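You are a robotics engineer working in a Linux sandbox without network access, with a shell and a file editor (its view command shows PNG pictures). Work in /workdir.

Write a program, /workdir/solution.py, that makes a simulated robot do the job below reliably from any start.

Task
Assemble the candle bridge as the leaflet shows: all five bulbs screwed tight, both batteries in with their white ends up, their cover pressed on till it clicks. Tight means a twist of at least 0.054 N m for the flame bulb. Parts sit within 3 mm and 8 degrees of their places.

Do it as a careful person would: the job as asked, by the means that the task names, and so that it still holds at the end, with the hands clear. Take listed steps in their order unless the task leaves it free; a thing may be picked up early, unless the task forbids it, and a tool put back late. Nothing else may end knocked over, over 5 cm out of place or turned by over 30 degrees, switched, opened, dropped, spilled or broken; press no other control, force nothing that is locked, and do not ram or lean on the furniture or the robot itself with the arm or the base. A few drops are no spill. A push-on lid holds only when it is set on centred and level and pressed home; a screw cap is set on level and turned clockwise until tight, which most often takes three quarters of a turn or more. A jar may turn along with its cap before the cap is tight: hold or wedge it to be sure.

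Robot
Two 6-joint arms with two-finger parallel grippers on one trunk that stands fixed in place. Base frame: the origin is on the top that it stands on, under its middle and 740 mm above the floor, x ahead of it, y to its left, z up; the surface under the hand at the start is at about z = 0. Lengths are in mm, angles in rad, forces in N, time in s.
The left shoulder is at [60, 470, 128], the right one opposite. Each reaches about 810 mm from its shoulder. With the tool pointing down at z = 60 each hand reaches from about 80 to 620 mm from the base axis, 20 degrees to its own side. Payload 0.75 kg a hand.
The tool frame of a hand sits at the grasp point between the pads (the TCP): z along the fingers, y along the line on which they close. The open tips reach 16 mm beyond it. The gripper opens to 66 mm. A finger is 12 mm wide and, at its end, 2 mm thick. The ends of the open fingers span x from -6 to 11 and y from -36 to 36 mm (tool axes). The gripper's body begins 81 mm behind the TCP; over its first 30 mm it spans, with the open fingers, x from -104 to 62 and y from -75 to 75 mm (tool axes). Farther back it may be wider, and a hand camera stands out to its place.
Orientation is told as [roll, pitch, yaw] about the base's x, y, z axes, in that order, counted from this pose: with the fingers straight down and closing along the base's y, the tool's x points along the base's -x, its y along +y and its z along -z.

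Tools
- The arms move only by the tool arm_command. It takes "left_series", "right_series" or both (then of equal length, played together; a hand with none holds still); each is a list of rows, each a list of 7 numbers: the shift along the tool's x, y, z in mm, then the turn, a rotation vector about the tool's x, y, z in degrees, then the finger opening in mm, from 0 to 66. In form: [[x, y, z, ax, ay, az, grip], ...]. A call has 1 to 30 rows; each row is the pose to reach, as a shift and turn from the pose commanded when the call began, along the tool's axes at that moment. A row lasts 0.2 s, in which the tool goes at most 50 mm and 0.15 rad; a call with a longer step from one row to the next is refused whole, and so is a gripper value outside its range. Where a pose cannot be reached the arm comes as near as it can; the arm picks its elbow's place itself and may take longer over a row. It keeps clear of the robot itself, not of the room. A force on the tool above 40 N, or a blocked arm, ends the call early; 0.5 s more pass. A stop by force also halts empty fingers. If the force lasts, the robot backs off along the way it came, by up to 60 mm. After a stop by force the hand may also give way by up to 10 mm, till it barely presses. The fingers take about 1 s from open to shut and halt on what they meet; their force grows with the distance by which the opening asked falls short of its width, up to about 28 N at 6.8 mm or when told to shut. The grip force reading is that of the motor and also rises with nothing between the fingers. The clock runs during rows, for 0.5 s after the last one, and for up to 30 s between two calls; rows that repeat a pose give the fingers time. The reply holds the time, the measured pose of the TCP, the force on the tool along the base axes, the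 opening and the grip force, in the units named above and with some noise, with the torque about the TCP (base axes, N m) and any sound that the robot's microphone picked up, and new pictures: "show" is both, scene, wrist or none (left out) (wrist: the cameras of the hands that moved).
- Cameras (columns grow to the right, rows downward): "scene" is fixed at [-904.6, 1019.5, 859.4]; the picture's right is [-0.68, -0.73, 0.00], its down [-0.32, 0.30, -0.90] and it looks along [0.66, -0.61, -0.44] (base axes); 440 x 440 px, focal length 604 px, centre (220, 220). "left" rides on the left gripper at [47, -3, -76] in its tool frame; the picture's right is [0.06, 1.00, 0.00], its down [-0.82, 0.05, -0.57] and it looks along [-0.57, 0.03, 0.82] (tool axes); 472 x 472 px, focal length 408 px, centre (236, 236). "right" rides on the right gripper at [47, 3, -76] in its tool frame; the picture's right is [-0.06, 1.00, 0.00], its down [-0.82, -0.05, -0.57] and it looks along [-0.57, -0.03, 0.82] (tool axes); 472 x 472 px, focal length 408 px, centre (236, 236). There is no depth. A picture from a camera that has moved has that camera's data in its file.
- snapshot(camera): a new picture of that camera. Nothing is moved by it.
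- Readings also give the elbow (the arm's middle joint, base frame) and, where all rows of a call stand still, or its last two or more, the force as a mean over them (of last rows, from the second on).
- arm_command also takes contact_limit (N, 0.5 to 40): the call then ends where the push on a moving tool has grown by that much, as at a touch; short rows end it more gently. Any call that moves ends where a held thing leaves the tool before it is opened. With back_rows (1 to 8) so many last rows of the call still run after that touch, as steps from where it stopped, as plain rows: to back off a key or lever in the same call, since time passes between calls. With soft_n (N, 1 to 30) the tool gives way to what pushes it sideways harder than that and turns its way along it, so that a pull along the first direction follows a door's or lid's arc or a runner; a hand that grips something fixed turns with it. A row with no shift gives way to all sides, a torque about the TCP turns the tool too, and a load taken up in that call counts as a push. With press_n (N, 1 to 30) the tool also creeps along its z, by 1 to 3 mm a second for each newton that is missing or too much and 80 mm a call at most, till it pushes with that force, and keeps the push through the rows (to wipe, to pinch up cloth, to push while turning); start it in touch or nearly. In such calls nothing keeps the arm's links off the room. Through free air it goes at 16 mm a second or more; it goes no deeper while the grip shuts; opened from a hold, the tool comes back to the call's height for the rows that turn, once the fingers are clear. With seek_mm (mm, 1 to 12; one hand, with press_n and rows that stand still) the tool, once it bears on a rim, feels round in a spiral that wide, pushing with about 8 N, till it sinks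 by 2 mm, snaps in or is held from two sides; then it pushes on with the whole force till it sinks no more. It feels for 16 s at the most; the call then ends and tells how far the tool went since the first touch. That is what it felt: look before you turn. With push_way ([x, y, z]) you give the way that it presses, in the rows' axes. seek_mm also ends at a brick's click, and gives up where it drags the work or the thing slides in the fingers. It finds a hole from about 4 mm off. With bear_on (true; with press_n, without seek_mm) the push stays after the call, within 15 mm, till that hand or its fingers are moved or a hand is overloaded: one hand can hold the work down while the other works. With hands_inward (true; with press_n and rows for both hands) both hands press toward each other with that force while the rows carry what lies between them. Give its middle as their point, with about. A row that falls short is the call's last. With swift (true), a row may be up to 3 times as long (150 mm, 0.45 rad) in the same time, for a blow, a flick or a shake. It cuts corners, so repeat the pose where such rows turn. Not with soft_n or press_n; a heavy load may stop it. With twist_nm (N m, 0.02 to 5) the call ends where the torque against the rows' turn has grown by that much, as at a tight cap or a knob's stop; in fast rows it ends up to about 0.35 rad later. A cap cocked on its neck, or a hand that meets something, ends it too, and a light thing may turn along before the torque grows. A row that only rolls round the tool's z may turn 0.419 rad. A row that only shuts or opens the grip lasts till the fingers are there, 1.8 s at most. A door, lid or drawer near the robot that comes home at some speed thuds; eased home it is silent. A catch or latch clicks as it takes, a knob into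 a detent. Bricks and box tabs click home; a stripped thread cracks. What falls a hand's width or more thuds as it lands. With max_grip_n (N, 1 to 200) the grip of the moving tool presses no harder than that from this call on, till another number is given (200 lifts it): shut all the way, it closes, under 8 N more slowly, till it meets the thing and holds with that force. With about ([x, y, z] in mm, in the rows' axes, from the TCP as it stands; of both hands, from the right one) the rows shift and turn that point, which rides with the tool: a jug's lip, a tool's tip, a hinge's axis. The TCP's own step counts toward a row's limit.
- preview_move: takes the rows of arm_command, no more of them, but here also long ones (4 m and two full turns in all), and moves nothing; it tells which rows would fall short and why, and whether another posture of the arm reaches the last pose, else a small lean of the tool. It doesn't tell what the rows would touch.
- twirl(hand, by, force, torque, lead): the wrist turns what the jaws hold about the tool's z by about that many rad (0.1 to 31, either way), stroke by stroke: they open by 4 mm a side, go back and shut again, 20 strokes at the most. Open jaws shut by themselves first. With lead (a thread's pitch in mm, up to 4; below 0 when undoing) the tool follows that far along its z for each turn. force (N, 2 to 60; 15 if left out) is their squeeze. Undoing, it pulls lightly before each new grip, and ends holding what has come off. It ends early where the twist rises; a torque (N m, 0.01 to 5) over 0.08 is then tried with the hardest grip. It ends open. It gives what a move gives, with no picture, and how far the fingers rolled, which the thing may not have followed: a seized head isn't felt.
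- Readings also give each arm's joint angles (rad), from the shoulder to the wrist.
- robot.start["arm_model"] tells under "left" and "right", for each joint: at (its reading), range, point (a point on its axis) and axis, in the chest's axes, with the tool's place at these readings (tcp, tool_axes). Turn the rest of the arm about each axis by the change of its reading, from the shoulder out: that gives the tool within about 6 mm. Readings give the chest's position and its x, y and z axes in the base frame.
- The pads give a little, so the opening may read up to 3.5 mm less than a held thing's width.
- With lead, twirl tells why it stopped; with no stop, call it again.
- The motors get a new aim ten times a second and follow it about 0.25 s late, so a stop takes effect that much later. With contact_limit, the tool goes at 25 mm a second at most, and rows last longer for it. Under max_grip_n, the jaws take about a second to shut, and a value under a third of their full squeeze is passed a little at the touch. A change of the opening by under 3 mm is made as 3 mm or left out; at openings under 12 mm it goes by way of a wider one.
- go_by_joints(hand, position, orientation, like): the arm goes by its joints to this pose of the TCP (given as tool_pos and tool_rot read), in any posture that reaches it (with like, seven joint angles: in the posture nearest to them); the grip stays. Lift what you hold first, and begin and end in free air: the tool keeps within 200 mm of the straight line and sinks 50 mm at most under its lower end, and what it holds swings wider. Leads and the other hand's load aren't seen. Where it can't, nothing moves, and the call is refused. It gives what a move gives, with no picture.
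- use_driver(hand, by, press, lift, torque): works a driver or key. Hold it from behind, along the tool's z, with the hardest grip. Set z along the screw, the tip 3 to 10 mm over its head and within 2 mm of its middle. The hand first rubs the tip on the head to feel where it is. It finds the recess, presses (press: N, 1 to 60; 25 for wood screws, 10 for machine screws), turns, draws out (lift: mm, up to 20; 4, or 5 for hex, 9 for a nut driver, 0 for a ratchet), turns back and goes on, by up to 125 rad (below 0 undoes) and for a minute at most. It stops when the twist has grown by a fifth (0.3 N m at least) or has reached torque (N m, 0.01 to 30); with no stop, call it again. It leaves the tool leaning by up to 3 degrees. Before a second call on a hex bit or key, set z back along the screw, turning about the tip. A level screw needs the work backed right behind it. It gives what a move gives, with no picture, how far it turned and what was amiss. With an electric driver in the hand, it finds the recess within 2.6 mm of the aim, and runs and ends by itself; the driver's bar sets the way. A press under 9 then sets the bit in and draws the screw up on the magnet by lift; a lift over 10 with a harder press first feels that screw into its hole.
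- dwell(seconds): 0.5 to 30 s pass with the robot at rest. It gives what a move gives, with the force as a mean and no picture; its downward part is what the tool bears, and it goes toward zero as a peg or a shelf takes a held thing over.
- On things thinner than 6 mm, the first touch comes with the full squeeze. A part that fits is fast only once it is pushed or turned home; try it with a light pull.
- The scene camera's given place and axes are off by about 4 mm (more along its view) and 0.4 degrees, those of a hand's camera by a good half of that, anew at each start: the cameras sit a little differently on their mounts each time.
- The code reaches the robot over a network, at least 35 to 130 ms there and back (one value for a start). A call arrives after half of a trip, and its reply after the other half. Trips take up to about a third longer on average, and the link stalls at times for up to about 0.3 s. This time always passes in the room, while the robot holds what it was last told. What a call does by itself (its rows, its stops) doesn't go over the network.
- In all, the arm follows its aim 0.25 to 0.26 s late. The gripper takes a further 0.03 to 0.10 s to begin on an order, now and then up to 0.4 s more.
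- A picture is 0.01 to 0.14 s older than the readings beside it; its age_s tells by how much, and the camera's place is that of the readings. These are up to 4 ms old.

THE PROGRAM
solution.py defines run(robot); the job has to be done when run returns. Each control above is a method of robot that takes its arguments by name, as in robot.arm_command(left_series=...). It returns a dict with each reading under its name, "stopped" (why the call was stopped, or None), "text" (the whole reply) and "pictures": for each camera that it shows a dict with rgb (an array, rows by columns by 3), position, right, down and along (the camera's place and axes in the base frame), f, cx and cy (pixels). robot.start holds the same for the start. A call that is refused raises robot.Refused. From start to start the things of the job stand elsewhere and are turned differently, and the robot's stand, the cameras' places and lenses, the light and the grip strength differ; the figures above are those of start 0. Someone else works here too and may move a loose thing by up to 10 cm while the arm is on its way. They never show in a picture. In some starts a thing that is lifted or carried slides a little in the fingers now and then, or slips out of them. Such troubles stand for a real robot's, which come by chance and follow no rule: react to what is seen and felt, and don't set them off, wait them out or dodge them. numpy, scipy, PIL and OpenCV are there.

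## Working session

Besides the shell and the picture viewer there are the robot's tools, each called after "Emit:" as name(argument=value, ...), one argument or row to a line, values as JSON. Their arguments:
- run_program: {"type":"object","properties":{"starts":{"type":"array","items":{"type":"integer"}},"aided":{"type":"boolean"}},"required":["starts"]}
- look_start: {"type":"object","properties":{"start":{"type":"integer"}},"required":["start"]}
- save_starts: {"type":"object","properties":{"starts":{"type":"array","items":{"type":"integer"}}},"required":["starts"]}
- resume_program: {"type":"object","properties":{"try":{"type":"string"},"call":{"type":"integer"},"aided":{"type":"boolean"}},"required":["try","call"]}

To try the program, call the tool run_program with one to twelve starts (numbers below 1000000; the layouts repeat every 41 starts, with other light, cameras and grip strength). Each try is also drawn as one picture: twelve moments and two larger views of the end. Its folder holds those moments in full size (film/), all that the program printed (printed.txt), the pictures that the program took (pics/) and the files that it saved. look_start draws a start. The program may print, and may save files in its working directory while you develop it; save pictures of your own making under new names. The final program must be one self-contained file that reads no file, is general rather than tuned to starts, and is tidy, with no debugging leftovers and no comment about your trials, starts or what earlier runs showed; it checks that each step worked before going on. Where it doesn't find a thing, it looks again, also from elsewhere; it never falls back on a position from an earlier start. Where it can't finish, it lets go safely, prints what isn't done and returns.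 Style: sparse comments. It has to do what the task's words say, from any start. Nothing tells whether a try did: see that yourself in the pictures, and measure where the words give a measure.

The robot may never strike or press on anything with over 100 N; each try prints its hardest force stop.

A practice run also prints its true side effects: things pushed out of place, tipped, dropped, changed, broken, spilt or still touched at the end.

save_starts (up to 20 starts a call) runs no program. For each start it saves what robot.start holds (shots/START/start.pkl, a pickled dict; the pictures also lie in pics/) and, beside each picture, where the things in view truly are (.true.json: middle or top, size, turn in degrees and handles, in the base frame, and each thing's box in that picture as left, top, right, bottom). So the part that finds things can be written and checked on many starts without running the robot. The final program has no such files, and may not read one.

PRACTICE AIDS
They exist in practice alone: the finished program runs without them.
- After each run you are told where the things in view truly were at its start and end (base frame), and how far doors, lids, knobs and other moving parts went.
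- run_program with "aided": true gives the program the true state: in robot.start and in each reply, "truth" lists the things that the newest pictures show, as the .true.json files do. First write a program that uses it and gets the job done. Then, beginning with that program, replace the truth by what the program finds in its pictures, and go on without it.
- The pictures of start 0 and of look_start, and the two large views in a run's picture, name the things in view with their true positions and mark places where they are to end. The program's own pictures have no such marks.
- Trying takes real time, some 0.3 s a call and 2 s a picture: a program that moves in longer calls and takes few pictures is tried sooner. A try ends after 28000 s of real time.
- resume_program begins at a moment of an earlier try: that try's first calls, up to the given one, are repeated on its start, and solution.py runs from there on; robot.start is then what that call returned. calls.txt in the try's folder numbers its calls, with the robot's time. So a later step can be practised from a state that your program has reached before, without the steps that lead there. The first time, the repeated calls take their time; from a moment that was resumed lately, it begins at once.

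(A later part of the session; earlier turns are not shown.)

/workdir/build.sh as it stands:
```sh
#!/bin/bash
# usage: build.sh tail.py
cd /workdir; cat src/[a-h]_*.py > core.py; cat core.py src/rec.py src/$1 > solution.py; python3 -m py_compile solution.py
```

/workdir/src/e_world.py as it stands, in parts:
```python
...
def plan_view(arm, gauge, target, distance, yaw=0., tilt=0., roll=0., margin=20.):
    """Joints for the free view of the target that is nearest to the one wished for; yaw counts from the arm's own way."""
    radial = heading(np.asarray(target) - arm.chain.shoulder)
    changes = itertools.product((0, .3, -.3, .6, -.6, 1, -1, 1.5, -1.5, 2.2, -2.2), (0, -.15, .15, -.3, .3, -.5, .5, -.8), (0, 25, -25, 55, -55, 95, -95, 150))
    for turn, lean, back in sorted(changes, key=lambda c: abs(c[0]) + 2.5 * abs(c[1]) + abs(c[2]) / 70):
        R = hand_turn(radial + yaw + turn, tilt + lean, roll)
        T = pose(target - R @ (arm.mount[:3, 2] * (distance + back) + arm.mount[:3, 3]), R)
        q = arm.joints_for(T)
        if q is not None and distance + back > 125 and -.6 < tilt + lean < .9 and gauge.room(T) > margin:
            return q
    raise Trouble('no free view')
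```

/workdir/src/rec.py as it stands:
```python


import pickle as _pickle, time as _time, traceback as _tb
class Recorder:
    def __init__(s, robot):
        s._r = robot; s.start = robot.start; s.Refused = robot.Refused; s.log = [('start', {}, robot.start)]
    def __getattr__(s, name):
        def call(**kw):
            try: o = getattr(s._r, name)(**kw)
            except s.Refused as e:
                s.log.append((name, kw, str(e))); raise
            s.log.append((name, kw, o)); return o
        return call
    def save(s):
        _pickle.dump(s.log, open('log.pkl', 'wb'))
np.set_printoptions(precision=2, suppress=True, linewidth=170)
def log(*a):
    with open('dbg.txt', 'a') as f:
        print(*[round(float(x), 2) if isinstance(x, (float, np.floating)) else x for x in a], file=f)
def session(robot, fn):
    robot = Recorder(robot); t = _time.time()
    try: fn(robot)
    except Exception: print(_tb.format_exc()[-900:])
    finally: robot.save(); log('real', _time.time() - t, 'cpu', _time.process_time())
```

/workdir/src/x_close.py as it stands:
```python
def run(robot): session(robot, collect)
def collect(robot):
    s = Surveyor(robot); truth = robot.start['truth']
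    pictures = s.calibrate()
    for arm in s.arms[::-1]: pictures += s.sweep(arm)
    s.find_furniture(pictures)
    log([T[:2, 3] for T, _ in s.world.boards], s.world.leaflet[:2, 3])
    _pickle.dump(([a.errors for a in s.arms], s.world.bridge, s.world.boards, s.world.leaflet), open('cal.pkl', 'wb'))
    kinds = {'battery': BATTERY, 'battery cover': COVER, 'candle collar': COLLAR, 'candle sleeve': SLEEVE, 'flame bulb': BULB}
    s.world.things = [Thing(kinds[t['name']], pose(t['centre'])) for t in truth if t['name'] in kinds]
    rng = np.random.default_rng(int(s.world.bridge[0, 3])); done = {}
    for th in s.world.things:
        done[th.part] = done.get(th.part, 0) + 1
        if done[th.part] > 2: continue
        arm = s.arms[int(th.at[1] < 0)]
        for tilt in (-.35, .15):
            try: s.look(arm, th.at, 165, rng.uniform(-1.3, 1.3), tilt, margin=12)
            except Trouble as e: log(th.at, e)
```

Emit:
run_program(
  starts=[13,20,4,6,7,9],
  aided=true,
)

```text
start 13: the program ran to its end; ended at 3 s after 1 calls; force stops 0; side effects: none; picture: runs/012_start13/film.png
truly, at the start (base frame, mm): candle bridge middle [369.0, -20.0, 64.0], turned -86.0 degrees; candle collar middle [160.0, 202.0, 7.0], turned -78.0 degrees; candle sleeve middle [317.0, 184.0, 32.0], turned 52.0 degrees; candle sleeve middle [323.0, 314.0, 32.0], turned 89.0 degrees; candle collar middle [141.0, 314.0, 7.0], turned 14.0 degrees; candle sleeve middle [503.0, 180.0, 32.0], turned -98.0 degrees; candle collar middle [398.0, 267.0, 15.0], turned 116.0 degrees; candle sleeve middle [409.0, 378.0, 32.0], turned -94.0 degrees; battery middle [562.0, -386.0, 7.0], turned 90.0 degrees; battery middle [483.0, -325.0, 33.0], turned 72.0 degrees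; flame bulb middle [264.0, -379.0, 34.0], turned 8.0 degrees; flame bulb middle [214.0, -238.0, 26.0], turned 176.0 degrees; flame bulb middle [217.0, -358.0, 26.0], turned -21.0 degrees; flame bulb middle [404.0, -260.0, 34.0], turned -15.0 degrees; flame bulb middle [526.0, -328.0, 34.0], turned 153.0 degrees; battery cover middle [358.0, -436.0, 22.0], turned 42.0 degrees
truly, at the end (base frame, mm): candle bridge middle [369.0, -20.0, 64.0], turned -86.0 degrees; candle collar middle [160.0, 202.0, 7.0], turned -78.0 degrees; candle sleeve middle [317.0, 184.0, 32.0], turned 52.0 degrees; candle collar middle [282.0, 412.0, 15.0], turned 58.0 degrees; candle sleeve middle [323.0, 314.0, 32.0], turned 89.0 degrees; candle collar middle [141.0, 314.0, 7.0], turned 14.0 degrees; candle sleeve middle [503.0, 180.0, 32.0], turned -98.0 degrees; candle collar middle [398.0, 267.0, 15.0], turned 116.0 degrees; candle sleeve middle [409.0, 378.0, 32.0], turned -94.0 degrees; battery middle [562.0, -386.0, 7.0], turned 90.0 degrees; battery middle [483.0, -325.0, 33.0], turned 72.0 degrees; flame bulb middle [264.0, -379.0, 34.0], turned 8.0 degrees; flame bulb middle [214.0, -238.0, 26.0], turned 176.0 degrees; flame bulb middle [217.0, -358.0, 26.0], turned -21.0 degrees; flame bulb middle [404.0, -260.0, 34.0], turned -15.0 degrees; flame bulb middle [526.0, -328.0, 34.0], turned 153.0 degrees
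Traceback (most recent call last):
  File "solution.py", line 937, in session
    try: fn(robot)
         ~~^^^^^^^
  File "solution.py", line 943, in collect
    pictures = s.calibrate()
  File "solution.py", line 880, in calibrate
    sightings.append(self.search_bridge(arm))
                     ~~~~~~~~~~~~~~~~~~^^^^^
  File "solution.py", line 869, in search_bridge
    picture = self.look(arm, (x, y, 30), 380, 0, .1, margin=40)
  File "solution.py", line 853, in look
    self.travel(arm, plan_view(arm, self.gauge(arm), np.array(target, float), distance, *way, **options), rest=1, show='wrist')
                     ~~~~~~~~~^^^^^^^^^^^^^^^^^^^^^^^^^^^^^^^^^^^^^^^^^^^^^^^^^^^^^^^^^^^^^^^^^^^^^^^^^^
  File "solution.py", line 818, in plan_view
    raise Trouble('no free view')
<run_path>.Trouble: no free view

start 20: the program ran to its end; ended at 3 s after 1 calls; force stops 0; side effects: none; picture: runs/012_start20/film.png
truly, at the start (base frame, mm): candle bridge middle [361.0, 3.0, 64.0], turned 138.0 degrees; candle collar middle [176.0, 198.0, 7.0], turned -157.0 degrees; candle sleeve middle [513.0, 274.0, 32.0], turned 135.0 degrees; candle collar middle [234.0, 389.0, 15.0], turned -47.0 degrees; candle sleeve middle [370.0, 284.0, 32.0], turned -11.0 degrees; candle collar middle [295.0, 365.0, 15.0], turned -90.0 degrees; candle sleeve middle [501.0, 322.0, 32.0], turned -143.0 degrees; candle collar middle [387.0, 219.0, 15.0], turned -116.0 degrees; candle sleeve middle [342.0, 142.0, 11.0], turned -1.0 degrees; battery middle [480.0, -150.0, 7.0], turned 179.0 degrees; battery middle [337.0, -186.0, 33.0], turned -79.0 degrees; flame bulb middle [267.0, -173.0, 26.0], turned -46.0 degrees; flame bulb middle [255.0, -290.0, 34.0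], turned -160.0 degrees; flame bulb middle [220.0, -337.0, 26.0], turned -119.0 degrees; flame bulb middle [310.0, -402.0, 34.0], turned -45.0 degrees; flame bulb middle [346.0, -340.0, 34.0], turned 36.0 degrees
truly, at the end (base frame, mm): candle bridge middle [361.0, 3.0, 64.0], turned 138.0 degrees; candle sleeve middle [513.0, 274.0, 32.0], turned 135.0 degrees; candle collar middle [234.0, 389.0, 15.0], turned -47.0 degrees; candle sleeve middle [370.0, 284.0, 32.0], turned -11.0 degrees; candle collar middle [295.0, 365.0, 15.0], turned -90.0 degrees; candle sleeve middle [501.0, 322.0, 32.0], turned -143.0 degrees; candle collar middle [387.0, 219.0, 15.0], turned -116.0 degrees; candle sleeve middle [350.0, 389.0, 32.0], turned -21.0 degrees; candle sleeve middle [342.0, 142.0, 11.0], turned -1.0 degrees; battery middle [480.0, -150.0, 7.0], turned 179.0 degrees; battery middle [337.0, -186.0, 33.0], turned -79.0 degrees; flame bulb middle [267.0, -173.0, 26.0], turned -46.0 degrees; flame bulb middle [255.0, -290.0, 34.0], turned -160.0 degrees; flame bulb middle [220.0, -337.0, 26.0], turned -119.0 degrees; flame bulb middle [310.0, -402.0, 34.0], turned -45.0 degrees; flame bulb middle [346.0, -340.0, 34.0], turned 36.0 degrees
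Traceback (most recent call last):
  File "solution.py", line 937, in session
    try: fn(robot)
         ~~^^^^^^^
  File "solution.py", line 943, in collect
    pictures = s.calibrate()
  File "solution.py", line 880, in calibrate
    sightings.append(self.search_bridge(arm))
                     ~~~~~~~~~~~~~~~~~~^^^^^
  File "solution.py", line 869, in search_bridge
    picture = self.look(arm, (x, y, 30), 380, 0, .1, margin=40)
  File "solution.py", line 853, in look
    self.travel(arm, plan_view(arm, self.gauge(arm), np.array(target, float), distance, *way, **options), rest=1, show='wrist')
                     ~~~~~~~~~^^^^^^^^^^^^^^^^^^^^^^^^^^^^^^^^^^^^^^^^^^^^^^^^^^^^^^^^^^^^^^^^^^^^^^^^^^
  File "solution.py", line 818, in plan_view
    raise Trouble('no free view')
<run_path>.Trouble: no free view

start 4: the program ran to its end; ended at 3 s after 1 calls; force stops 0; side effects: none; picture: runs/012_start4/film.png
truly, at the start (base frame, mm): candle bridge middle [334.0, 12.0, 64.0], turned 165.0 degrees; candle sleeve middle [469.0, 336.0, 32.0], turned 21.0 degrees; candle collar middle [268.0, 207.0, 15.0], turned -12.0 degrees; candle sleeve middle [349.0, 466.0, 11.0], turned -2.0 degrees; candle collar middle [217.0, 277.0, 11.0], turned -14.0 degrees; candle sleeve middle [415.0, 417.0, 32.0], turned 44.0 degrees; candle collar middle [527.0, 340.0, 15.0], turned 127.0 degrees; candle sleeve middle [402.0, 369.0, 32.0], turned -124.0 degrees; candle collar middle [354.0, 223.0, 15.0], turned -167.0 degrees; candle sleeve middle [499.0, 277.0, 32.0], turned -63.0 degrees; battery middle [500.0, -371.0, 33.0], turned 151.0 degrees; battery middle [403.0, -201.0, 33.0], turned -114.0 degrees; flame bulb middle [202.0, -253.0, 26.0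], turned -26.0 degrees; flame bulb middle [242.0, -221.0, 34.0], turned 58.0 degrees; flame bulb middle [222.0, -372.0, 26.0], turned -157.0 degrees; flame bulb middle [383.0, -376.0, 34.0], turned 77.0 degrees
truly, at the end (base frame, mm): candle bridge middle [334.0, 12.0, 64.0], turned 165.0 degrees; candle sleeve middle [469.0, 336.0, 32.0], turned 21.0 degrees; candle collar middle [268.0, 207.0, 15.0], turned -12.0 degrees; candle sleeve middle [349.0, 466.0, 11.0], turned -2.0 degrees; candle collar middle [217.0, 277.0, 11.0], turned -14.0 degrees; candle sleeve middle [415.0, 417.0, 32.0], turned 44.0 degrees; candle collar middle [527.0, 340.0, 15.0], turned 127.0 degrees; candle sleeve middle [402.0, 369.0, 32.0], turned -124.0 degrees; candle collar middle [354.0, 223.0, 15.0], turned -167.0 degrees; candle sleeve middle [499.0, 277.0, 32.0], turned -63.0 degrees; battery middle [500.0, -371.0, 33.0], turned 151.0 degrees; battery middle [403.0, -201.0, 33.0], turned -114.0 degrees; flame bulb middle [202.0, -253.0, 26.0], turned -26.0 degrees; flame bulb middle [242.0, -221.0, 34.0], turned 58.0 degrees; flame bulb middle [222.0, -372.0, 26.0], turned -157.0 degrees; flame bulb middle [383.0, -376.0, 34.0], turned 77.0 degrees
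Traceback (most recent call last):
  File "solution.py", line 937, in session
    try: fn(robot)
         ~~^^^^^^^
  File "solution.py", line 943, in collect
    pictures = s.calibrate()
  File "solution.py", line 880, in calibrate
    sightings.append(self.search_bridge(arm))
                     ~~~~~~~~~~~~~~~~~~^^^^^
  File "solution.py", line 869, in search_bridge
    picture = self.look(arm, (x, y, 30), 380, 0, .1, margin=40)
  File "solution.py", line 853, in look
    self.travel(arm, plan_view(arm, self.gauge(arm), np.array(target, float), distance, *way, **options), rest=1, show='wrist')
                     ~~~~~~~~~^^^^^^^^^^^^^^^^^^^^^^^^^^^^^^^^^^^^^^^^^^^^^^^^^^^^^^^^^^^^^^^^^^^^^^^^^^
  File "solution.py", line 818, in plan_view
    raise Trouble('no free view')
<run_path>.Trouble: no free view

start 6: the program ran to its end; ended at 3 s after 1 calls; force stops 0; side effects: none; picture: runs/012_start6/film.png
truly, at the start (base frame, mm): candle bridge middle [272.0, -10.0, 64.0], turned -51.0 degrees; candle collar middle [198.0, 251.0, 7.0], turned 90.0 degrees; candle sleeve middle [486.0, 262.0, 32.0], turned 108.0 degrees; candle collar middle [218.0, 427.0, 11.0], turned 2.0 degrees; candle sleeve middle [500.0, 191.0, 32.0], turned 34.0 degrees; candle sleeve middle [398.0, 333.0, 32.0], turned -90.0 degrees; candle sleeve middle [555.0, 267.0, 24.0], turned 2.0 degrees; candle collar middle [422.0, 257.0, 15.0], turned 148.0 degrees; candle sleeve middle [360.0, 380.0, 32.0], turned -170.0 degrees; battery middle [528.0, -367.0, 33.0], turned -73.0 degrees; battery middle [516.0, -450.0, 25.0], turned 161.0 degrees; flame bulb middle [215.0, -379.0, 26.0], turned -19.0 degrees; flame bulb middle [231.0, -279.0, 34.0], turned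 57.0 degrees; flame bulb middle [289.0, -423.0, 34.0], turned 35.0 degrees; flame bulb middle [483.0, -276.0, 34.0], turned -160.0 degrees; flame bulb middle [336.0, -394.0, 34.0], turned 132.0 degrees
truly, at the end (base frame, mm): candle bridge middle [272.0, -10.0, 64.0], turned -51.0 degrees; candle collar middle [198.0, 251.0, 7.0], turned 90.0 degrees; candle sleeve middle [486.0, 262.0, 32.0], turned 108.0 degrees; candle collar middle [218.0, 427.0, 11.0], turned 2.0 degrees; candle sleeve middle [500.0, 191.0, 32.0], turned 34.0 degrees; candle collar middle [242.0, 356.0, 15.0], turned -36.0 degrees; candle sleeve middle [398.0, 333.0, 32.0], turned -90.0 degrees; candle collar middle [306.0, 366.0, 15.0], turned -96.0 degrees; candle sleeve middle [555.0, 267.0, 24.0], turned 2.0 degrees; candle collar middle [422.0, 257.0, 15.0], turned 148.0 degrees; candle sleeve middle [360.0, 380.0, 32.0], turned -170.0 degrees; battery middle [528.0, -367.0, 33.0], turned -73.0 degrees; battery middle [516.0, -450.0, 25.0], turned 161.0 degrees; flame bulb middle [215.0, -379.0, 26.0], turned -19.0 degrees; flame bulb middle [231.0, -279.0, 34.0], turned 57.0 degrees; flame bulb middle [289.0, -423.0, 34.0], turned 35.0 degrees
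Traceback (most recent call last):
  File "solution.py", line 937, in session
    try: fn(robot)
         ~~^^^^^^^
  File "solution.py", line 943, in collect
    pictures = s.calibrate()
  File "solution.py", line 880, in calibrate
    sightings.append(self.search_bridge(arm))
                     ~~~~~~~~~~~~~~~~~~^^^^^
  File "solution.py", line 869, in search_bridge
    picture = self.look(arm, (x, y, 30), 380, 0, .1, margin=40)
  File "solution.py", line 853, in look
    self.travel(arm, plan_view(arm, self.gauge(arm), np.array(target, float), distance, *way, **options), rest=1, show='wrist')
                     ~~~~~~~~~^^^^^^^^^^^^^^^^^^^^^^^^^^^^^^^^^^^^^^^^^^^^^^^^^^^^^^^^^^^^^^^^^^^^^^^^^^
  File "solution.py", line 818, in plan_view
    raise Trouble('no free view')
<run_path>.Trouble: no free view

start 7: the program ran to its end; ended at 3 s after 1 calls; force stops 0; side effects: none; picture: runs/012_start7/film.png
truly, at the start (base frame, mm): candle bridge middle [287.0, -5.0, 64.0], turned -36.0 degrees; candle sleeve middle [497.0, 415.0, 32.0], turned 91.0 degrees; candle collar middle [174.0, 373.0, 7.0], turned -156.0 degrees; candle sleeve middle [335.0, 468.0, 11.0], turned 180.0 degrees; candle sleeve middle [501.0, 319.0, 32.0], turned -126.0 degrees; candle collar middle [390.0, 434.0, 13.0], turned -108.0 degrees; candle sleeve middle [442.0, 415.0, 32.0], turned -113.0 degrees; candle collar middle [401.0, 183.0, 15.0], turned -168.0 degrees; candle sleeve middle [504.0, 210.0, 32.0], turned 137.0 degrees; battery middle [341.0, -354.0, 33.0], turned 14.0 degrees; battery middle [476.0, -397.0, 33.0], turned 34.0 degrees; flame bulb middle [223.0, -376.0, 34.0], turned 37.0 degrees; flame bulb middle [173.0, -220.0, 9.0],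 turned 87.0 degrees; flame bulb middle [251.0, -330.0, 34.0], turned -79.0 degrees; flame bulb middle [337.0, -316.0, 34.0], turned -40.0 degrees; flame bulb middle [490.0, -289.0, 34.0], turned -16.0 degrees
truly, at the end (base frame, mm): candle bridge middle [287.0, -5.0, 64.0], turned -36.0 degrees; candle collar middle [287.0, 390.0, 15.0], turned -174.0 degrees; candle sleeve middle [497.0, 415.0, 32.0], turned 91.0 degrees; candle collar middle [174.0, 373.0, 7.0], turned -156.0 degrees; candle sleeve middle [335.0, 468.0, 11.0], turned 180.0 degrees; candle collar middle [217.0, 255.0, 11.0], turned -15.0 degrees; candle sleeve middle [501.0, 319.0, 32.0], turned -126.0 degrees; candle collar middle [390.0, 434.0, 13.0], turned -108.0 degrees; candle sleeve middle [442.0, 415.0, 32.0], turned -113.0 degrees; candle collar middle [401.0, 183.0, 15.0], turned -168.0 degrees; candle sleeve middle [504.0, 210.0, 32.0], turned 137.0 degrees; battery middle [341.0, -354.0, 33.0], turned 14.0 degrees; battery middle [476.0, -397.0, 33.0], turned 34.0 degrees; flame bulb middle [223.0, -376.0, 34.0], turned 37.0 degrees; flame bulb middle [173.0, -220.0, 9.0], turned 87.0 degrees; flame bulb middle [251.0, -330.0, 34.0], turned -79.0 degrees
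Traceback (most recent call last):
  File "solution.py", line 937, in session
    try: fn(robot)
         ~~^^^^^^^
  File "solution.py", line 943, in collect
    pictures = s.calibrate()
  File "solution.py", line 880, in calibrate
    sightings.append(self.search_bridge(arm))
                     ~~~~~~~~~~~~~~~~~~^^^^^
  File "solution.py", line 869, in search_bridge
    picture = self.look(arm, (x, y, 30), 380, 0, .1, margin=40)
  File "solution.py", line 853, in look
    self.travel(arm, plan_view(arm, self.gauge(arm), np.array(target, float), distance, *way, **options), rest=1, show='wrist')
                     ~~~~~~~~~^^^^^^^^^^^^^^^^^^^^^^^^^^^^^^^^^^^^^^^^^^^^^^^^^^^^^^^^^^^^^^^^^^^^^^^^^^
  File "solution.py", line 818, in plan_view
    raise Trouble('no free view')
<run_path>.Trouble: no free view

start 9: the program ran to its end; ended at 2 s after 1 calls; force stops 0; side effects: none; picture: runs/012_start9/film.png
truly, at the start (base frame, mm): candle bridge middle [221.0, -69.0, 64.0], turned -170.0 degrees; candle sleeve middle [392.0, 365.0, 32.0], turned 160.0 degrees; candle collar middle [141.0, 227.0, 15.0], turned 123.0 degrees; candle sleeve middle [377.0, 277.0, 32.0], turned 119.0 degrees; candle collar middle [136.0, 127.0, 15.0], turned 99.0 degrees; candle sleeve middle [339.0, 370.0, 32.0], turned -87.0 degrees; candle collar middle [438.0, 276.0, 12.0], turned 108.0 degrees; candle sleeve middle [227.0, 132.0, 32.0], turned -92.0 degrees; candle collar middle [441.0, 204.0, 11.0], turned -162.0 degrees; candle sleeve middle [294.0, 277.0, 32.0], turned 52.0 degrees; battery middle [307.0, -372.0, 33.0], turned -56.0 degrees; battery middle [308.0, -463.0, 33.0], turned 12.0 degrees; flame bulb middle [154.0, -327.0, 34.0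], turned 11.0 degrees; flame bulb middle [395.0, -365.0, 34.0], turned -172.0 degrees; flame bulb middle [244.0, -389.0, 34.0], turned -92.0 degrees; battery cover middle [231.0, -476.0, 22.0], turned 58.0 degrees
truly, at the end (base frame, mm): candle bridge middle [221.0, -69.0, 64.0], turned -170.0 degrees; candle sleeve middle [392.0, 365.0, 32.0], turned 160.0 degrees; candle collar middle [141.0, 227.0, 15.0], turned 123.0 degrees; candle sleeve middle [377.0, 277.0, 32.0], turned 119.0 degrees; candle collar middle [136.0, 127.0, 15.0], turned 99.0 degrees; candle sleeve middle [339.0, 370.0, 32.0], turned -87.0 degrees; candle collar middle [438.0, 276.0, 12.0], turned 108.0 degrees; candle sleeve middle [227.0, 132.0, 32.0], turned -92.0 degrees; candle collar middle [441.0, 204.0, 11.0], turned -162.0 degrees; candle sleeve middle [294.0, 277.0, 32.0], turned 52.0 degrees; battery middle [307.0, -372.0, 33.0], turned -56.0 degrees; battery middle [308.0, -463.0, 33.0], turned 12.0 degrees; flame bulb middle [154.0, -327.0, 34.0], turned 11.0 degrees; flame bulb middle [395.0, -365.0, 34.0], turned -172.0 degrees; flame bulb middle [244.0, -389.0, 34.0], turned -92.0 degrees; battery cover middle [231.0, -476.0, 22.0], turned 58.0 degrees
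Traceback (most recent call last):
  File "solution.py", line 937, in session
    try: fn(robot)
         ~~^^^^^^^
  File "solution.py", line 943, in collect
    pictures = s.calibrate()
  File "solution.py", line 880, in calibrate
    sightings.append(self.search_bridge(arm))
                     ~~~~~~~~~~~~~~~~~~^^^^^
  File "solution.py", line 869, in search_bridge
    picture = self.look(arm, (x, y, 30), 380, 0, .1, margin=40)
  File "solution.py", line 853, in look
    self.travel(arm, plan_view(arm, self.gauge(arm), np.array(target, float), distance, *way, **options), rest=1, show='wrist')
                     ~~~~~~~~~^^^^^^^^^^^^^^^^^^^^^^^^^^^^^^^^^^^^^^^^^^^^^^^^^^^^^^^^^^^^^^^^^^^^^^^^^^
  File "solution.py", line 818, in plan_view
    raise Trouble('no free view')
<run_path>.Trouble: no free view
```

```bash
cd /workdir; tail -n 20 runs/012_*/dbg.txt
```

```text
==> runs/012_start13/dbg.txt <==
real 1.49 cpu 1.03

==> runs/012_start20/dbg.txt <==
real 1.52 cpu 1.08

==> runs/012_start4/dbg.txt <==
real 2.23 cpu 1.15

==> runs/012_start6/dbg.txt <==
real 2.19 cpu 1.21

==> runs/012_start7/dbg.txt <==
real 1.96 cpu 1.15

==> runs/012_start9/dbg.txt <==
real 1.92 cpu 1.18
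```

```bash
cd /workdir; sed -i 's/gauge.room(T) > margin/gauge.room(T) >= margin/' src/e_world.py; sed -i 's/print(_tb.format_exc()\[-900:\])/log(_tb.format_exc()); print(_tb.format_exc().splitlines()[-1])/' src/rec.py; ./build.sh x_close.py; rm -rf runs/012_*
```

```text
(no output)
```

Emit:
run_program(
  starts=[13],
  aided=true,
)

```text
start 13: the program ran to its end; ended at 159 s after 50 calls; force stops 0; side effects: none; picture: runs/013_start13/film.png
truly, at the start (base frame, mm): candle bridge middle [369.0, -20.0, 64.0], turned -86.0 degrees; candle collar middle [160.0, 202.0, 7.0], turned -78.0 degrees; candle sleeve middle [317.0, 184.0, 32.0], turned 52.0 degrees; candle sleeve middle [323.0, 314.0, 32.0], turned 89.0 degrees; candle collar middle [141.0, 314.0, 7.0], turned 14.0 degrees; candle sleeve middle [503.0, 180.0, 32.0], turned -98.0 degrees; candle collar middle [398.0, 267.0, 15.0], turned 116.0 degrees; candle sleeve middle [409.0, 378.0, 32.0], turned -94.0 degrees; battery middle [562.0, -386.0, 7.0], turned 90.0 degrees; battery middle [483.0, -325.0, 33.0], turned 72.0 degrees; flame bulb middle [264.0, -379.0, 34.0], turned 8.0 degrees; flame bulb middle [214.0, -238.0, 26.0], turned 176.0 degrees; flame bulb middle [217.0, -358.0, 26.0], turned -21.0 degrees; flame bulb middle [404.0, -260.0, 34.0], turned -15.0 degrees; flame bulb middle [526.0, -328.0, 34.0], turned 153.0 degrees; battery cover middle [358.0, -436.0, 22.0], turned 42.0 degrees
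truly, at the end (base frame, mm): candle bridge middle [369.0, -20.0, 64.0], turned -86.0 degrees; candle sleeve middle [317.0, 184.0, 32.0], turned 52.0 degrees; candle collar middle [282.0, 412.0, 15.0], turned 58.0 degrees; candle sleeve middle [323.0, 314.0, 32.0], turned 89.0 degrees; candle collar middle [141.0, 314.0, 7.0], turned 14.0 degrees; candle sleeve middle [503.0, 180.0, 32.0], turned -98.0 degrees; candle collar middle [398.0, 267.0, 15.0], turned 116.0 degrees; candle sleeve middle [409.0, 378.0, 32.0], turned -94.0 degrees; battery middle [562.0, -386.0, 7.0], turned 90.0 degrees; battery middle [483.0, -325.0, 33.0], turned 72.0 degrees; flame bulb middle [264.0, -379.0, 34.0], turned 8.0 degrees; flame bulb middle [214.0, -238.0, 26.0], turned 176.0 degrees; flame bulb middle [217.0, -358.0, 26.0], turned -21.0 degrees; flame bulb middle [404.0, -260.0, 34.0], turned -15.0 degrees; flame bulb middle [526.0, -328.0, 34.0], turned 153.0 degrees; battery cover middle [358.0, -436.0, 22.0], turned 42.0 degrees
```

```bash
cd /workdir; tail -n 20 runs/013_*/dbg.txt
```

```text
calibration 14 4.72 [np.float64(0.9743909923020656), np.float64(0.9686120279924394)] [368.73 -16.69]
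[array([377.23, 304.16]), array([ 381.42, -306.89])] [536.23  -0.97]
real 96.0 cpu 26.39
```

Emit:
run_program(
  starts=[1,20,4,6,7,9],
  aided=true,
)

```text
start 1: the program ran to its end; ended at 174 s after 49 calls; force stops 0; side effects: none; picture: runs/014_start1/film.png
truly, at the start (base frame, mm): candle bridge middle [236.0, -32.0, 64.0], turned -169.0 degrees; candle collar middle [131.0, 213.0, 15.0], turned -112.0 degrees; candle sleeve middle [408.0, 229.0, 32.0], turned 107.0 degrees; candle sleeve middle [280.0, 471.0, 11.0], turned 179.0 degrees; candle collar middle [187.0, 399.0, 15.0], turned -54.0 degrees; candle sleeve middle [318.0, 337.0, 32.0], turned 115.0 degrees; candle collar middle [323.0, 226.0, 15.0], turned -153.0 degrees; candle sleeve middle [268.0, 279.0, 32.0], turned -121.0 degrees; candle collar middle [436.0, 369.0, 13.0], turned 153.0 degrees; candle sleeve middle [413.0, 272.0, 32.0], turned -102.0 degrees; battery middle [386.0, -232.0, 33.0], turned 59.0 degrees; battery middle [440.0, -386.0, 25.0], turned -87.0 degrees; flame bulb middle [190.0, -425.0, 34.0], turned -57.0 degrees; flame bulb middle [113.0, -214.0, 26.0], turned -148.0 degrees; flame bulb middle [313.0, -235.0, 34.0], turned -30.0 degrees; flame bulb middle [258.0, -353.0, 34.0], turned -172.0 degrees
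truly, at the end (base frame, mm): candle bridge middle [236.0, -32.0, 64.0], turned -169.0 degrees; candle collar middle [131.0, 213.0, 15.0], turned -112.0 degrees; candle sleeve middle [280.0, 471.0, 11.0], turned 179.0 degrees; candle collar middle [187.0, 399.0, 15.0], turned -54.0 degrees; candle sleeve middle [318.0, 337.0, 32.0], turned 115.0 degrees; candle sleeve middle [268.0, 279.0, 32.0], turned -121.0 degrees; battery middle [386.0, -232.0, 33.0], turned 59.0 degrees; battery middle [440.0, -386.0, 25.0], turned -87.0 degrees; flame bulb middle [190.0, -425.0, 34.0], turned -57.0 degrees; flame bulb middle [117.0, -297.0, 26.0], turned 41.0 degrees; flame bulb middle [113.0, -214.0, 26.0], turned -148.0 degrees; flame bulb middle [313.0, -235.0, 34.0], turned -30.0 degrees; flame bulb middle [258.0, -353.0, 34.0], turned -172.0 degrees; battery cover middle [316.0, -466.0, 15.0], turned -177.0 degrees; parts board middle [280.0, -310.0, 12.0], turned -90.0 degrees; parts board middle [280.0, 300.0, 12.0], turned -90.0 degrees

start 20: the program ran to its end; ended at 162 s after 48 calls; force stops 0; side effects: none; picture: runs/014_start20/film.png
truly, at the start (base frame, mm): candle bridge middle [361.0, 3.0, 64.0], turned 138.0 degrees; candle collar middle [176.0, 198.0, 7.0], turned -157.0 degrees; candle sleeve middle [513.0, 274.0, 32.0], turned 135.0 degrees; candle collar middle [234.0, 389.0, 15.0], turned -47.0 degrees; candle sleeve middle [370.0, 284.0, 32.0], turned -11.0 degrees; candle collar middle [295.0, 365.0, 15.0], turned -90.0 degrees; candle sleeve middle [501.0, 322.0, 32.0], turned -143.0 degrees; candle collar middle [387.0, 219.0, 15.0], turned -116.0 degrees; candle sleeve middle [342.0, 142.0, 11.0], turned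 -1.0 degrees; battery middle [480.0, -150.0, 7.0], turned 179.0 degrees; battery middle [337.0, -186.0, 33.0], turned -79.0 degrees; flame bulb middle [267.0, -173.0, 26.0], turned -46.0 degrees; flame bulb middle [255.0, -290.0, 34.0], turned -160.0 degrees; flame bulb middle [220.0, -337.0, 26.0], turned -119.0 degrees; flame bulb middle [310.0, -402.0, 34.0], turned -45.0 degrees; flame bulb middle [346.0, -340.0, 34.0], turned 36.0 degrees
truly, at the end (base frame, mm): candle bridge middle [361.0, 3.0, 64.0], turned 138.0 degrees; candle collar middle [176.0, 198.0, 7.0], turned -157.0 degrees; candle sleeve middle [513.0, 274.0, 32.0], turned 135.0 degrees; candle sleeve middle [370.0, 284.0, 32.0], turned -11.0 degrees; candle collar middle [387.0, 219.0, 15.0], turned -116.0 degrees; candle sleeve middle [350.0, 389.0, 32.0], turned -21.0 degrees; candle sleeve middle [342.0, 142.0, 11.0], turned -1.0 degrees; battery middle [480.0, -150.0, 7.0], turned 179.0 degrees; battery middle [337.0, -186.0, 33.0], turned -79.0 degrees; flame bulb middle [267.0, -173.0, 26.0], turned -46.0 degrees; flame bulb middle [255.0, -290.0, 34.0], turned -160.0 degrees; flame bulb middle [220.0, -337.0, 26.0], turned -119.0 degrees; flame bulb middle [310.0, -402.0, 34.0], turned -45.0 degrees; flame bulb middle [346.0, -340.0, 34.0], turned 36.0 degrees; battery cover middle [542.0, -259.0, 20.0], turned -51.0 degrees; parts board middle [380.0, -310.0, 12.0], turned -90.0 degrees

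start 4: the program ran to its end; ended at 153 s after 48 calls; force stops 0; side effects: none; picture: runs/014_start4/film.png
truly, at the start (base frame, mm): candle bridge middle [334.0, 12.0, 64.0], turned 165.0 degrees; candle sleeve middle [469.0, 336.0, 32.0], turned 21.0 degrees; candle collar middle [268.0, 207.0, 15.0], turned -12.0 degrees; candle sleeve middle [349.0, 466.0, 11.0], turned -2.0 degrees; candle collar middle [217.0, 277.0, 11.0], turned -14.0 degrees; candle sleeve middle [415.0, 417.0, 32.0], turned 44.0 degrees; candle collar middle [527.0, 340.0, 15.0], turned 127.0 degrees; candle sleeve middle [402.0, 369.0, 32.0], turned -124.0 degrees; candle collar middle [354.0, 223.0, 15.0], turned -167.0 degrees; candle sleeve middle [499.0, 277.0, 32.0], turned -63.0 degrees; battery middle [500.0, -371.0, 33.0], turned 151.0 degrees; battery middle [403.0, -201.0, 33.0], turned -114.0 degrees; flame bulb middle [202.0, -253.0, 26.0], turned -26.0 degrees; flame bulb middle [242.0, -221.0, 34.0], turned 58.0 degrees; flame bulb middle [222.0, -372.0, 26.0], turned -157.0 degrees; flame bulb middle [383.0, -376.0, 34.0], turned 77.0 degrees
truly, at the end (base frame, mm): candle bridge middle [334.0, 12.0, 64.0], turned 165.0 degrees; candle sleeve middle [469.0, 336.0, 32.0], turned 21.0 degrees; candle collar middle [268.0, 207.0, 15.0], turned -12.0 degrees; candle sleeve middle [349.0, 466.0, 11.0], turned -2.0 degrees; candle collar middle [217.0, 277.0, 11.0], turned -14.0 degrees; candle sleeve middle [415.0, 417.0, 32.0], turned 44.0 degrees; candle collar middle [527.0, 340.0, 15.0], turned 127.0 degrees; candle sleeve middle [402.0, 369.0, 32.0], turned -124.0 degrees; candle collar middle [354.0, 223.0, 15.0], turned -167.0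 degrees; candle sleeve middle [499.0, 277.0, 32.0], turned -63.0 degrees; battery middle [403.0, -201.0, 33.0], turned -114.0 degrees; flame bulb middle [202.0, -253.0, 26.0], turned -26.0 degrees; flame bulb middle [242.0, -221.0, 34.0], turned 58.0 degrees; flame bulb middle [222.0, -372.0, 26.0], turned -157.0 degrees; flame bulb middle [383.0, -376.0, 34.0], turned 77.0 degrees; flame bulb middle [341.0, -438.0, 34.0], turned 92.0 degrees

start 6: the program ran to its end; ended at 176 s after 51 calls; force stops 0; side effects: none; picture: runs/014_start6/film.png
truly, at the start (base frame, mm): candle bridge middle [272.0, -10.0, 64.0], turned -51.0 degrees; candle collar middle [198.0, 251.0, 7.0], turned 90.0 degrees; candle sleeve middle [486.0, 262.0, 32.0], turned 108.0 degrees; candle collar middle [218.0, 427.0, 11.0], turned 2.0 degrees; candle sleeve middle [500.0, 191.0, 32.0], turned 34.0 degrees; candle sleeve middle [398.0, 333.0, 32.0], turned -90.0 degrees; candle sleeve middle [555.0, 267.0, 24.0], turned 2.0 degrees; candle collar middle [422.0, 257.0, 15.0], turned 148.0 degrees; candle sleeve middle [360.0, 380.0, 32.0], turned -170.0 degrees; battery middle [528.0, -367.0, 33.0], turned -73.0 degrees; battery middle [516.0, -450.0, 25.0], turned 161.0 degrees; flame bulb middle [215.0, -379.0, 26.0], turned -19.0 degrees; flame bulb middle [231.0, -279.0, 34.0], turned 57.0 degrees; flame bulb middle [289.0, -423.0, 34.0], turned 35.0 degrees; flame bulb middle [483.0, -276.0, 34.0], turned -160.0 degrees; flame bulb middle [336.0, -394.0, 34.0], turned 132.0 degrees
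truly, at the end (base frame, mm): candle bridge middle [272.0, -10.0, 64.0], turned -51.0 degrees; candle collar middle [131.0, 298.0, 7.0], turned 92.0 degrees; candle sleeve middle [486.0, 262.0, 32.0], turned 108.0 degrees; candle sleeve middle [500.0, 191.0, 32.0], turned 34.0 degrees; candle collar middle [242.0, 356.0, 15.0], turned -36.0 degrees; candle sleeve middle [398.0, 333.0, 32.0], turned -90.0 degrees; candle collar middle [306.0, 366.0, 15.0], turned -96.0 degrees; candle sleeve middle [555.0, 267.0, 24.0], turned 2.0 degrees; candle collar middle [422.0, 257.0, 15.0], turned 148.0 degrees; candle sleeve middle [360.0, 380.0, 32.0], turned -170.0 degrees; battery middle [528.0, -367.0, 33.0], turned -73.0 degrees; battery middle [516.0, -450.0, 25.0], turned 161.0 degrees; flame bulb middle [215.0, -379.0, 26.0], turned -19.0 degrees; flame bulb middle [231.0, -279.0, 34.0], turned 57.0 degrees; flame bulb middle [289.0, -423.0, 34.0], turned 35.0 degrees; flame bulb middle [483.0, -276.0, 34.0], turned -160.0 degrees

start 7: the program ran to its end; ended at 178 s after 48 calls; force stops 0; side effects: none; picture: runs/014_start7/film.png
truly, at the start (base frame, mm): candle bridge middle [287.0, -5.0, 64.0], turned -36.0 degrees; candle sleeve middle [497.0, 415.0, 32.0], turned 91.0 degrees; candle collar middle [174.0, 373.0, 7.0], turned -156.0 degrees; candle sleeve middle [335.0, 468.0, 11.0], turned 180.0 degrees; candle sleeve middle [501.0, 319.0, 32.0], turned -126.0 degrees; candle collar middle [390.0, 434.0, 13.0], turned -108.0 degrees; candle sleeve middle [442.0, 415.0, 32.0], turned -113.0 degrees; candle collar middle [401.0, 183.0, 15.0], turned -168.0 degrees; candle sleeve middle [504.0, 210.0, 32.0], turned 137.0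 degrees; battery middle [341.0, -354.0, 33.0], turned 14.0 degrees; battery middle [476.0, -397.0, 33.0], turned 34.0 degrees; flame bulb middle [223.0, -376.0, 34.0], turned 37.0 degrees; flame bulb middle [173.0, -220.0, 9.0], turned 87.0 degrees; flame bulb middle [251.0, -330.0, 34.0], turned -79.0 degrees; flame bulb middle [337.0, -316.0, 34.0], turned -40.0 degrees; flame bulb middle [490.0, -289.0, 34.0], turned -16.0 degrees
truly, at the end (base frame, mm): candle bridge middle [287.0, -5.0, 64.0], turned -36.0 degrees; candle sleeve middle [497.0, 415.0, 32.0], turned 91.0 degrees; candle sleeve middle [335.0, 468.0, 11.0], turned 180.0 degrees; candle sleeve middle [501.0, 319.0, 32.0], turned -126.0 degrees; candle collar middle [390.0, 434.0, 13.0], turned -108.0 degrees; candle sleeve middle [442.0, 415.0, 32.0], turned -113.0 degrees; candle collar middle [401.0, 183.0, 15.0], turned -168.0 degrees; candle sleeve middle [504.0, 210.0, 32.0], turned 137.0 degrees; battery middle [341.0, -354.0, 33.0], turned 14.0 degrees; battery middle [476.0, -397.0, 33.0], turned 34.0 degrees; flame bulb middle [223.0, -376.0, 34.0], turned 37.0 degrees; flame bulb middle [173.0, -220.0, 9.0], turned 87.0 degrees; flame bulb middle [251.0, -330.0, 34.0], turned -79.0 degrees; flame bulb middle [337.0, -316.0, 34.0], turned -40.0 degrees; flame bulb middle [490.0, -289.0, 34.0], turned -16.0 degrees; battery cover middle [347.0, -207.0, 22.0], turned -1.0 degrees

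start 9: the program ran to its end; ended at 174 s after 50 calls; force stops 0; side effects: none; picture: runs/014_start9/film.png
truly, at the start (base frame, mm): candle bridge middle [221.0, -69.0, 64.0], turned -170.0 degrees; candle sleeve middle [392.0, 365.0, 32.0], turned 160.0 degrees; candle collar middle [141.0, 227.0, 15.0], turned 123.0 degrees; candle sleeve middle [377.0, 277.0, 32.0], turned 119.0 degrees; candle collar middle [136.0, 127.0, 15.0], turned 99.0 degrees; candle sleeve middle [339.0, 370.0, 32.0], turned -87.0 degrees; candle collar middle [438.0, 276.0, 12.0], turned 108.0 degrees; candle sleeve middle [227.0, 132.0, 32.0], turned -92.0 degrees; candle collar middle [441.0, 204.0, 11.0], turned -162.0 degrees; candle sleeve middle [294.0, 277.0, 32.0], turned 52.0 degrees; battery middle [307.0, -372.0, 33.0], turned -56.0 degrees; battery middle [308.0, -463.0, 33.0], turned 12.0 degrees; flame bulb middle [154.0, -327.0, 34.0], turned 11.0 degrees; flame bulb middle [395.0, -365.0, 34.0], turned -172.0 degrees; flame bulb middle [244.0, -389.0, 34.0], turned -92.0 degrees; battery cover middle [231.0, -476.0, 22.0], turned 58.0 degrees
truly, at the end (base frame, mm): candle bridge middle [221.0, -69.0, 64.0], turned -170.0 degrees; candle sleeve middle [392.0, 365.0, 32.0], turned 160.0 degrees; candle collar middle [141.0, 227.0, 15.0], turned 123.0 degrees; candle sleeve middle [377.0, 277.0, 32.0], turned 119.0 degrees; candle collar middle [136.0, 127.0, 15.0], turned 99.0 degrees; candle sleeve middle [339.0, 370.0, 32.0], turned -87.0 degrees; candle collar middle [438.0, 276.0, 12.0], turned 108.0 degrees; candle sleeve middle [227.0, 132.0, 32.0], turned -92.0 degrees; candle collar middle [441.0, 204.0, 11.0], turned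 -162.0 degrees; candle sleeve middle [294.0, 277.0, 32.0], turned 52.0 degrees; battery middle [307.0, -372.0, 33.0], turned -56.0 degrees; battery middle [308.0, -463.0, 33.0], turned 12.0 degrees; flame bulb middle [154.0, -327.0, 34.0], turned 11.0 degrees; flame bulb middle [395.0, -365.0, 34.0], turned -172.0 degrees; flame bulb middle [244.0, -389.0, 34.0], turned -92.0 degrees; battery cover middle [231.0, -476.0, 22.0], turned 58.0 degrees
```

```bash
cd /workdir; tail -qn 20 runs/014_*/dbg.txt; du -sh runs/014_start1
```

```text
calibration 14 2.13 [np.float64(0.9850191567251833), np.float64(0.9797861420181456)] [241.68 -30.32]
[array([286.54, 302.13]), array([ 285.44, -308.23])] [562.58   1.76]
real 126.15 cpu 34.86
calibration 14 2.25 [np.float64(0.978900392018815), np.float64(0.9604199095215084)] [360.2   -3.35]
[array([383.31, 293.59]), array([ 374.57, -317.27])] [537.32 -14.15]
real 114.33 cpu 28.36
calibration 14 1.61 [np.float64(0.9649578547723083), np.float64(0.9759048033837883)] [334.8   11.03]
[array([379.62, 299.46]), array([ 381.83, -310.96])] [539.35  -5.32]
real 110.4 cpu 26.79
calibration 14 2.0 [np.float64(0.9565619513349494), np.float64(0.9700973307701685)] [264.96  -7.86]
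[array([369.01, 302.91]), array([ 374.66, -307.  ])] [541.34  -4.96]
real 122.19 cpu 31.13
calibration 14 1.39 [np.float64(0.9767731973217123), np.float64(0.9708281487670365)] [289.39  -4.51]
[array([381.07, 301.59]), array([ 373.34, -326.19])] [544.02  -3.04]
real 126.4 cpu 36.62
calibration 14 1.58 [np.float64(0.9575654201333721), np.float64(0.9567283505140859)] [222.86 -73.43]
[array([283.47, 245.91]), array([ 280.41, -364.31])] [439.84 -60.37]
real 119.85 cpu 32.66
47M	runs/014_start1
```

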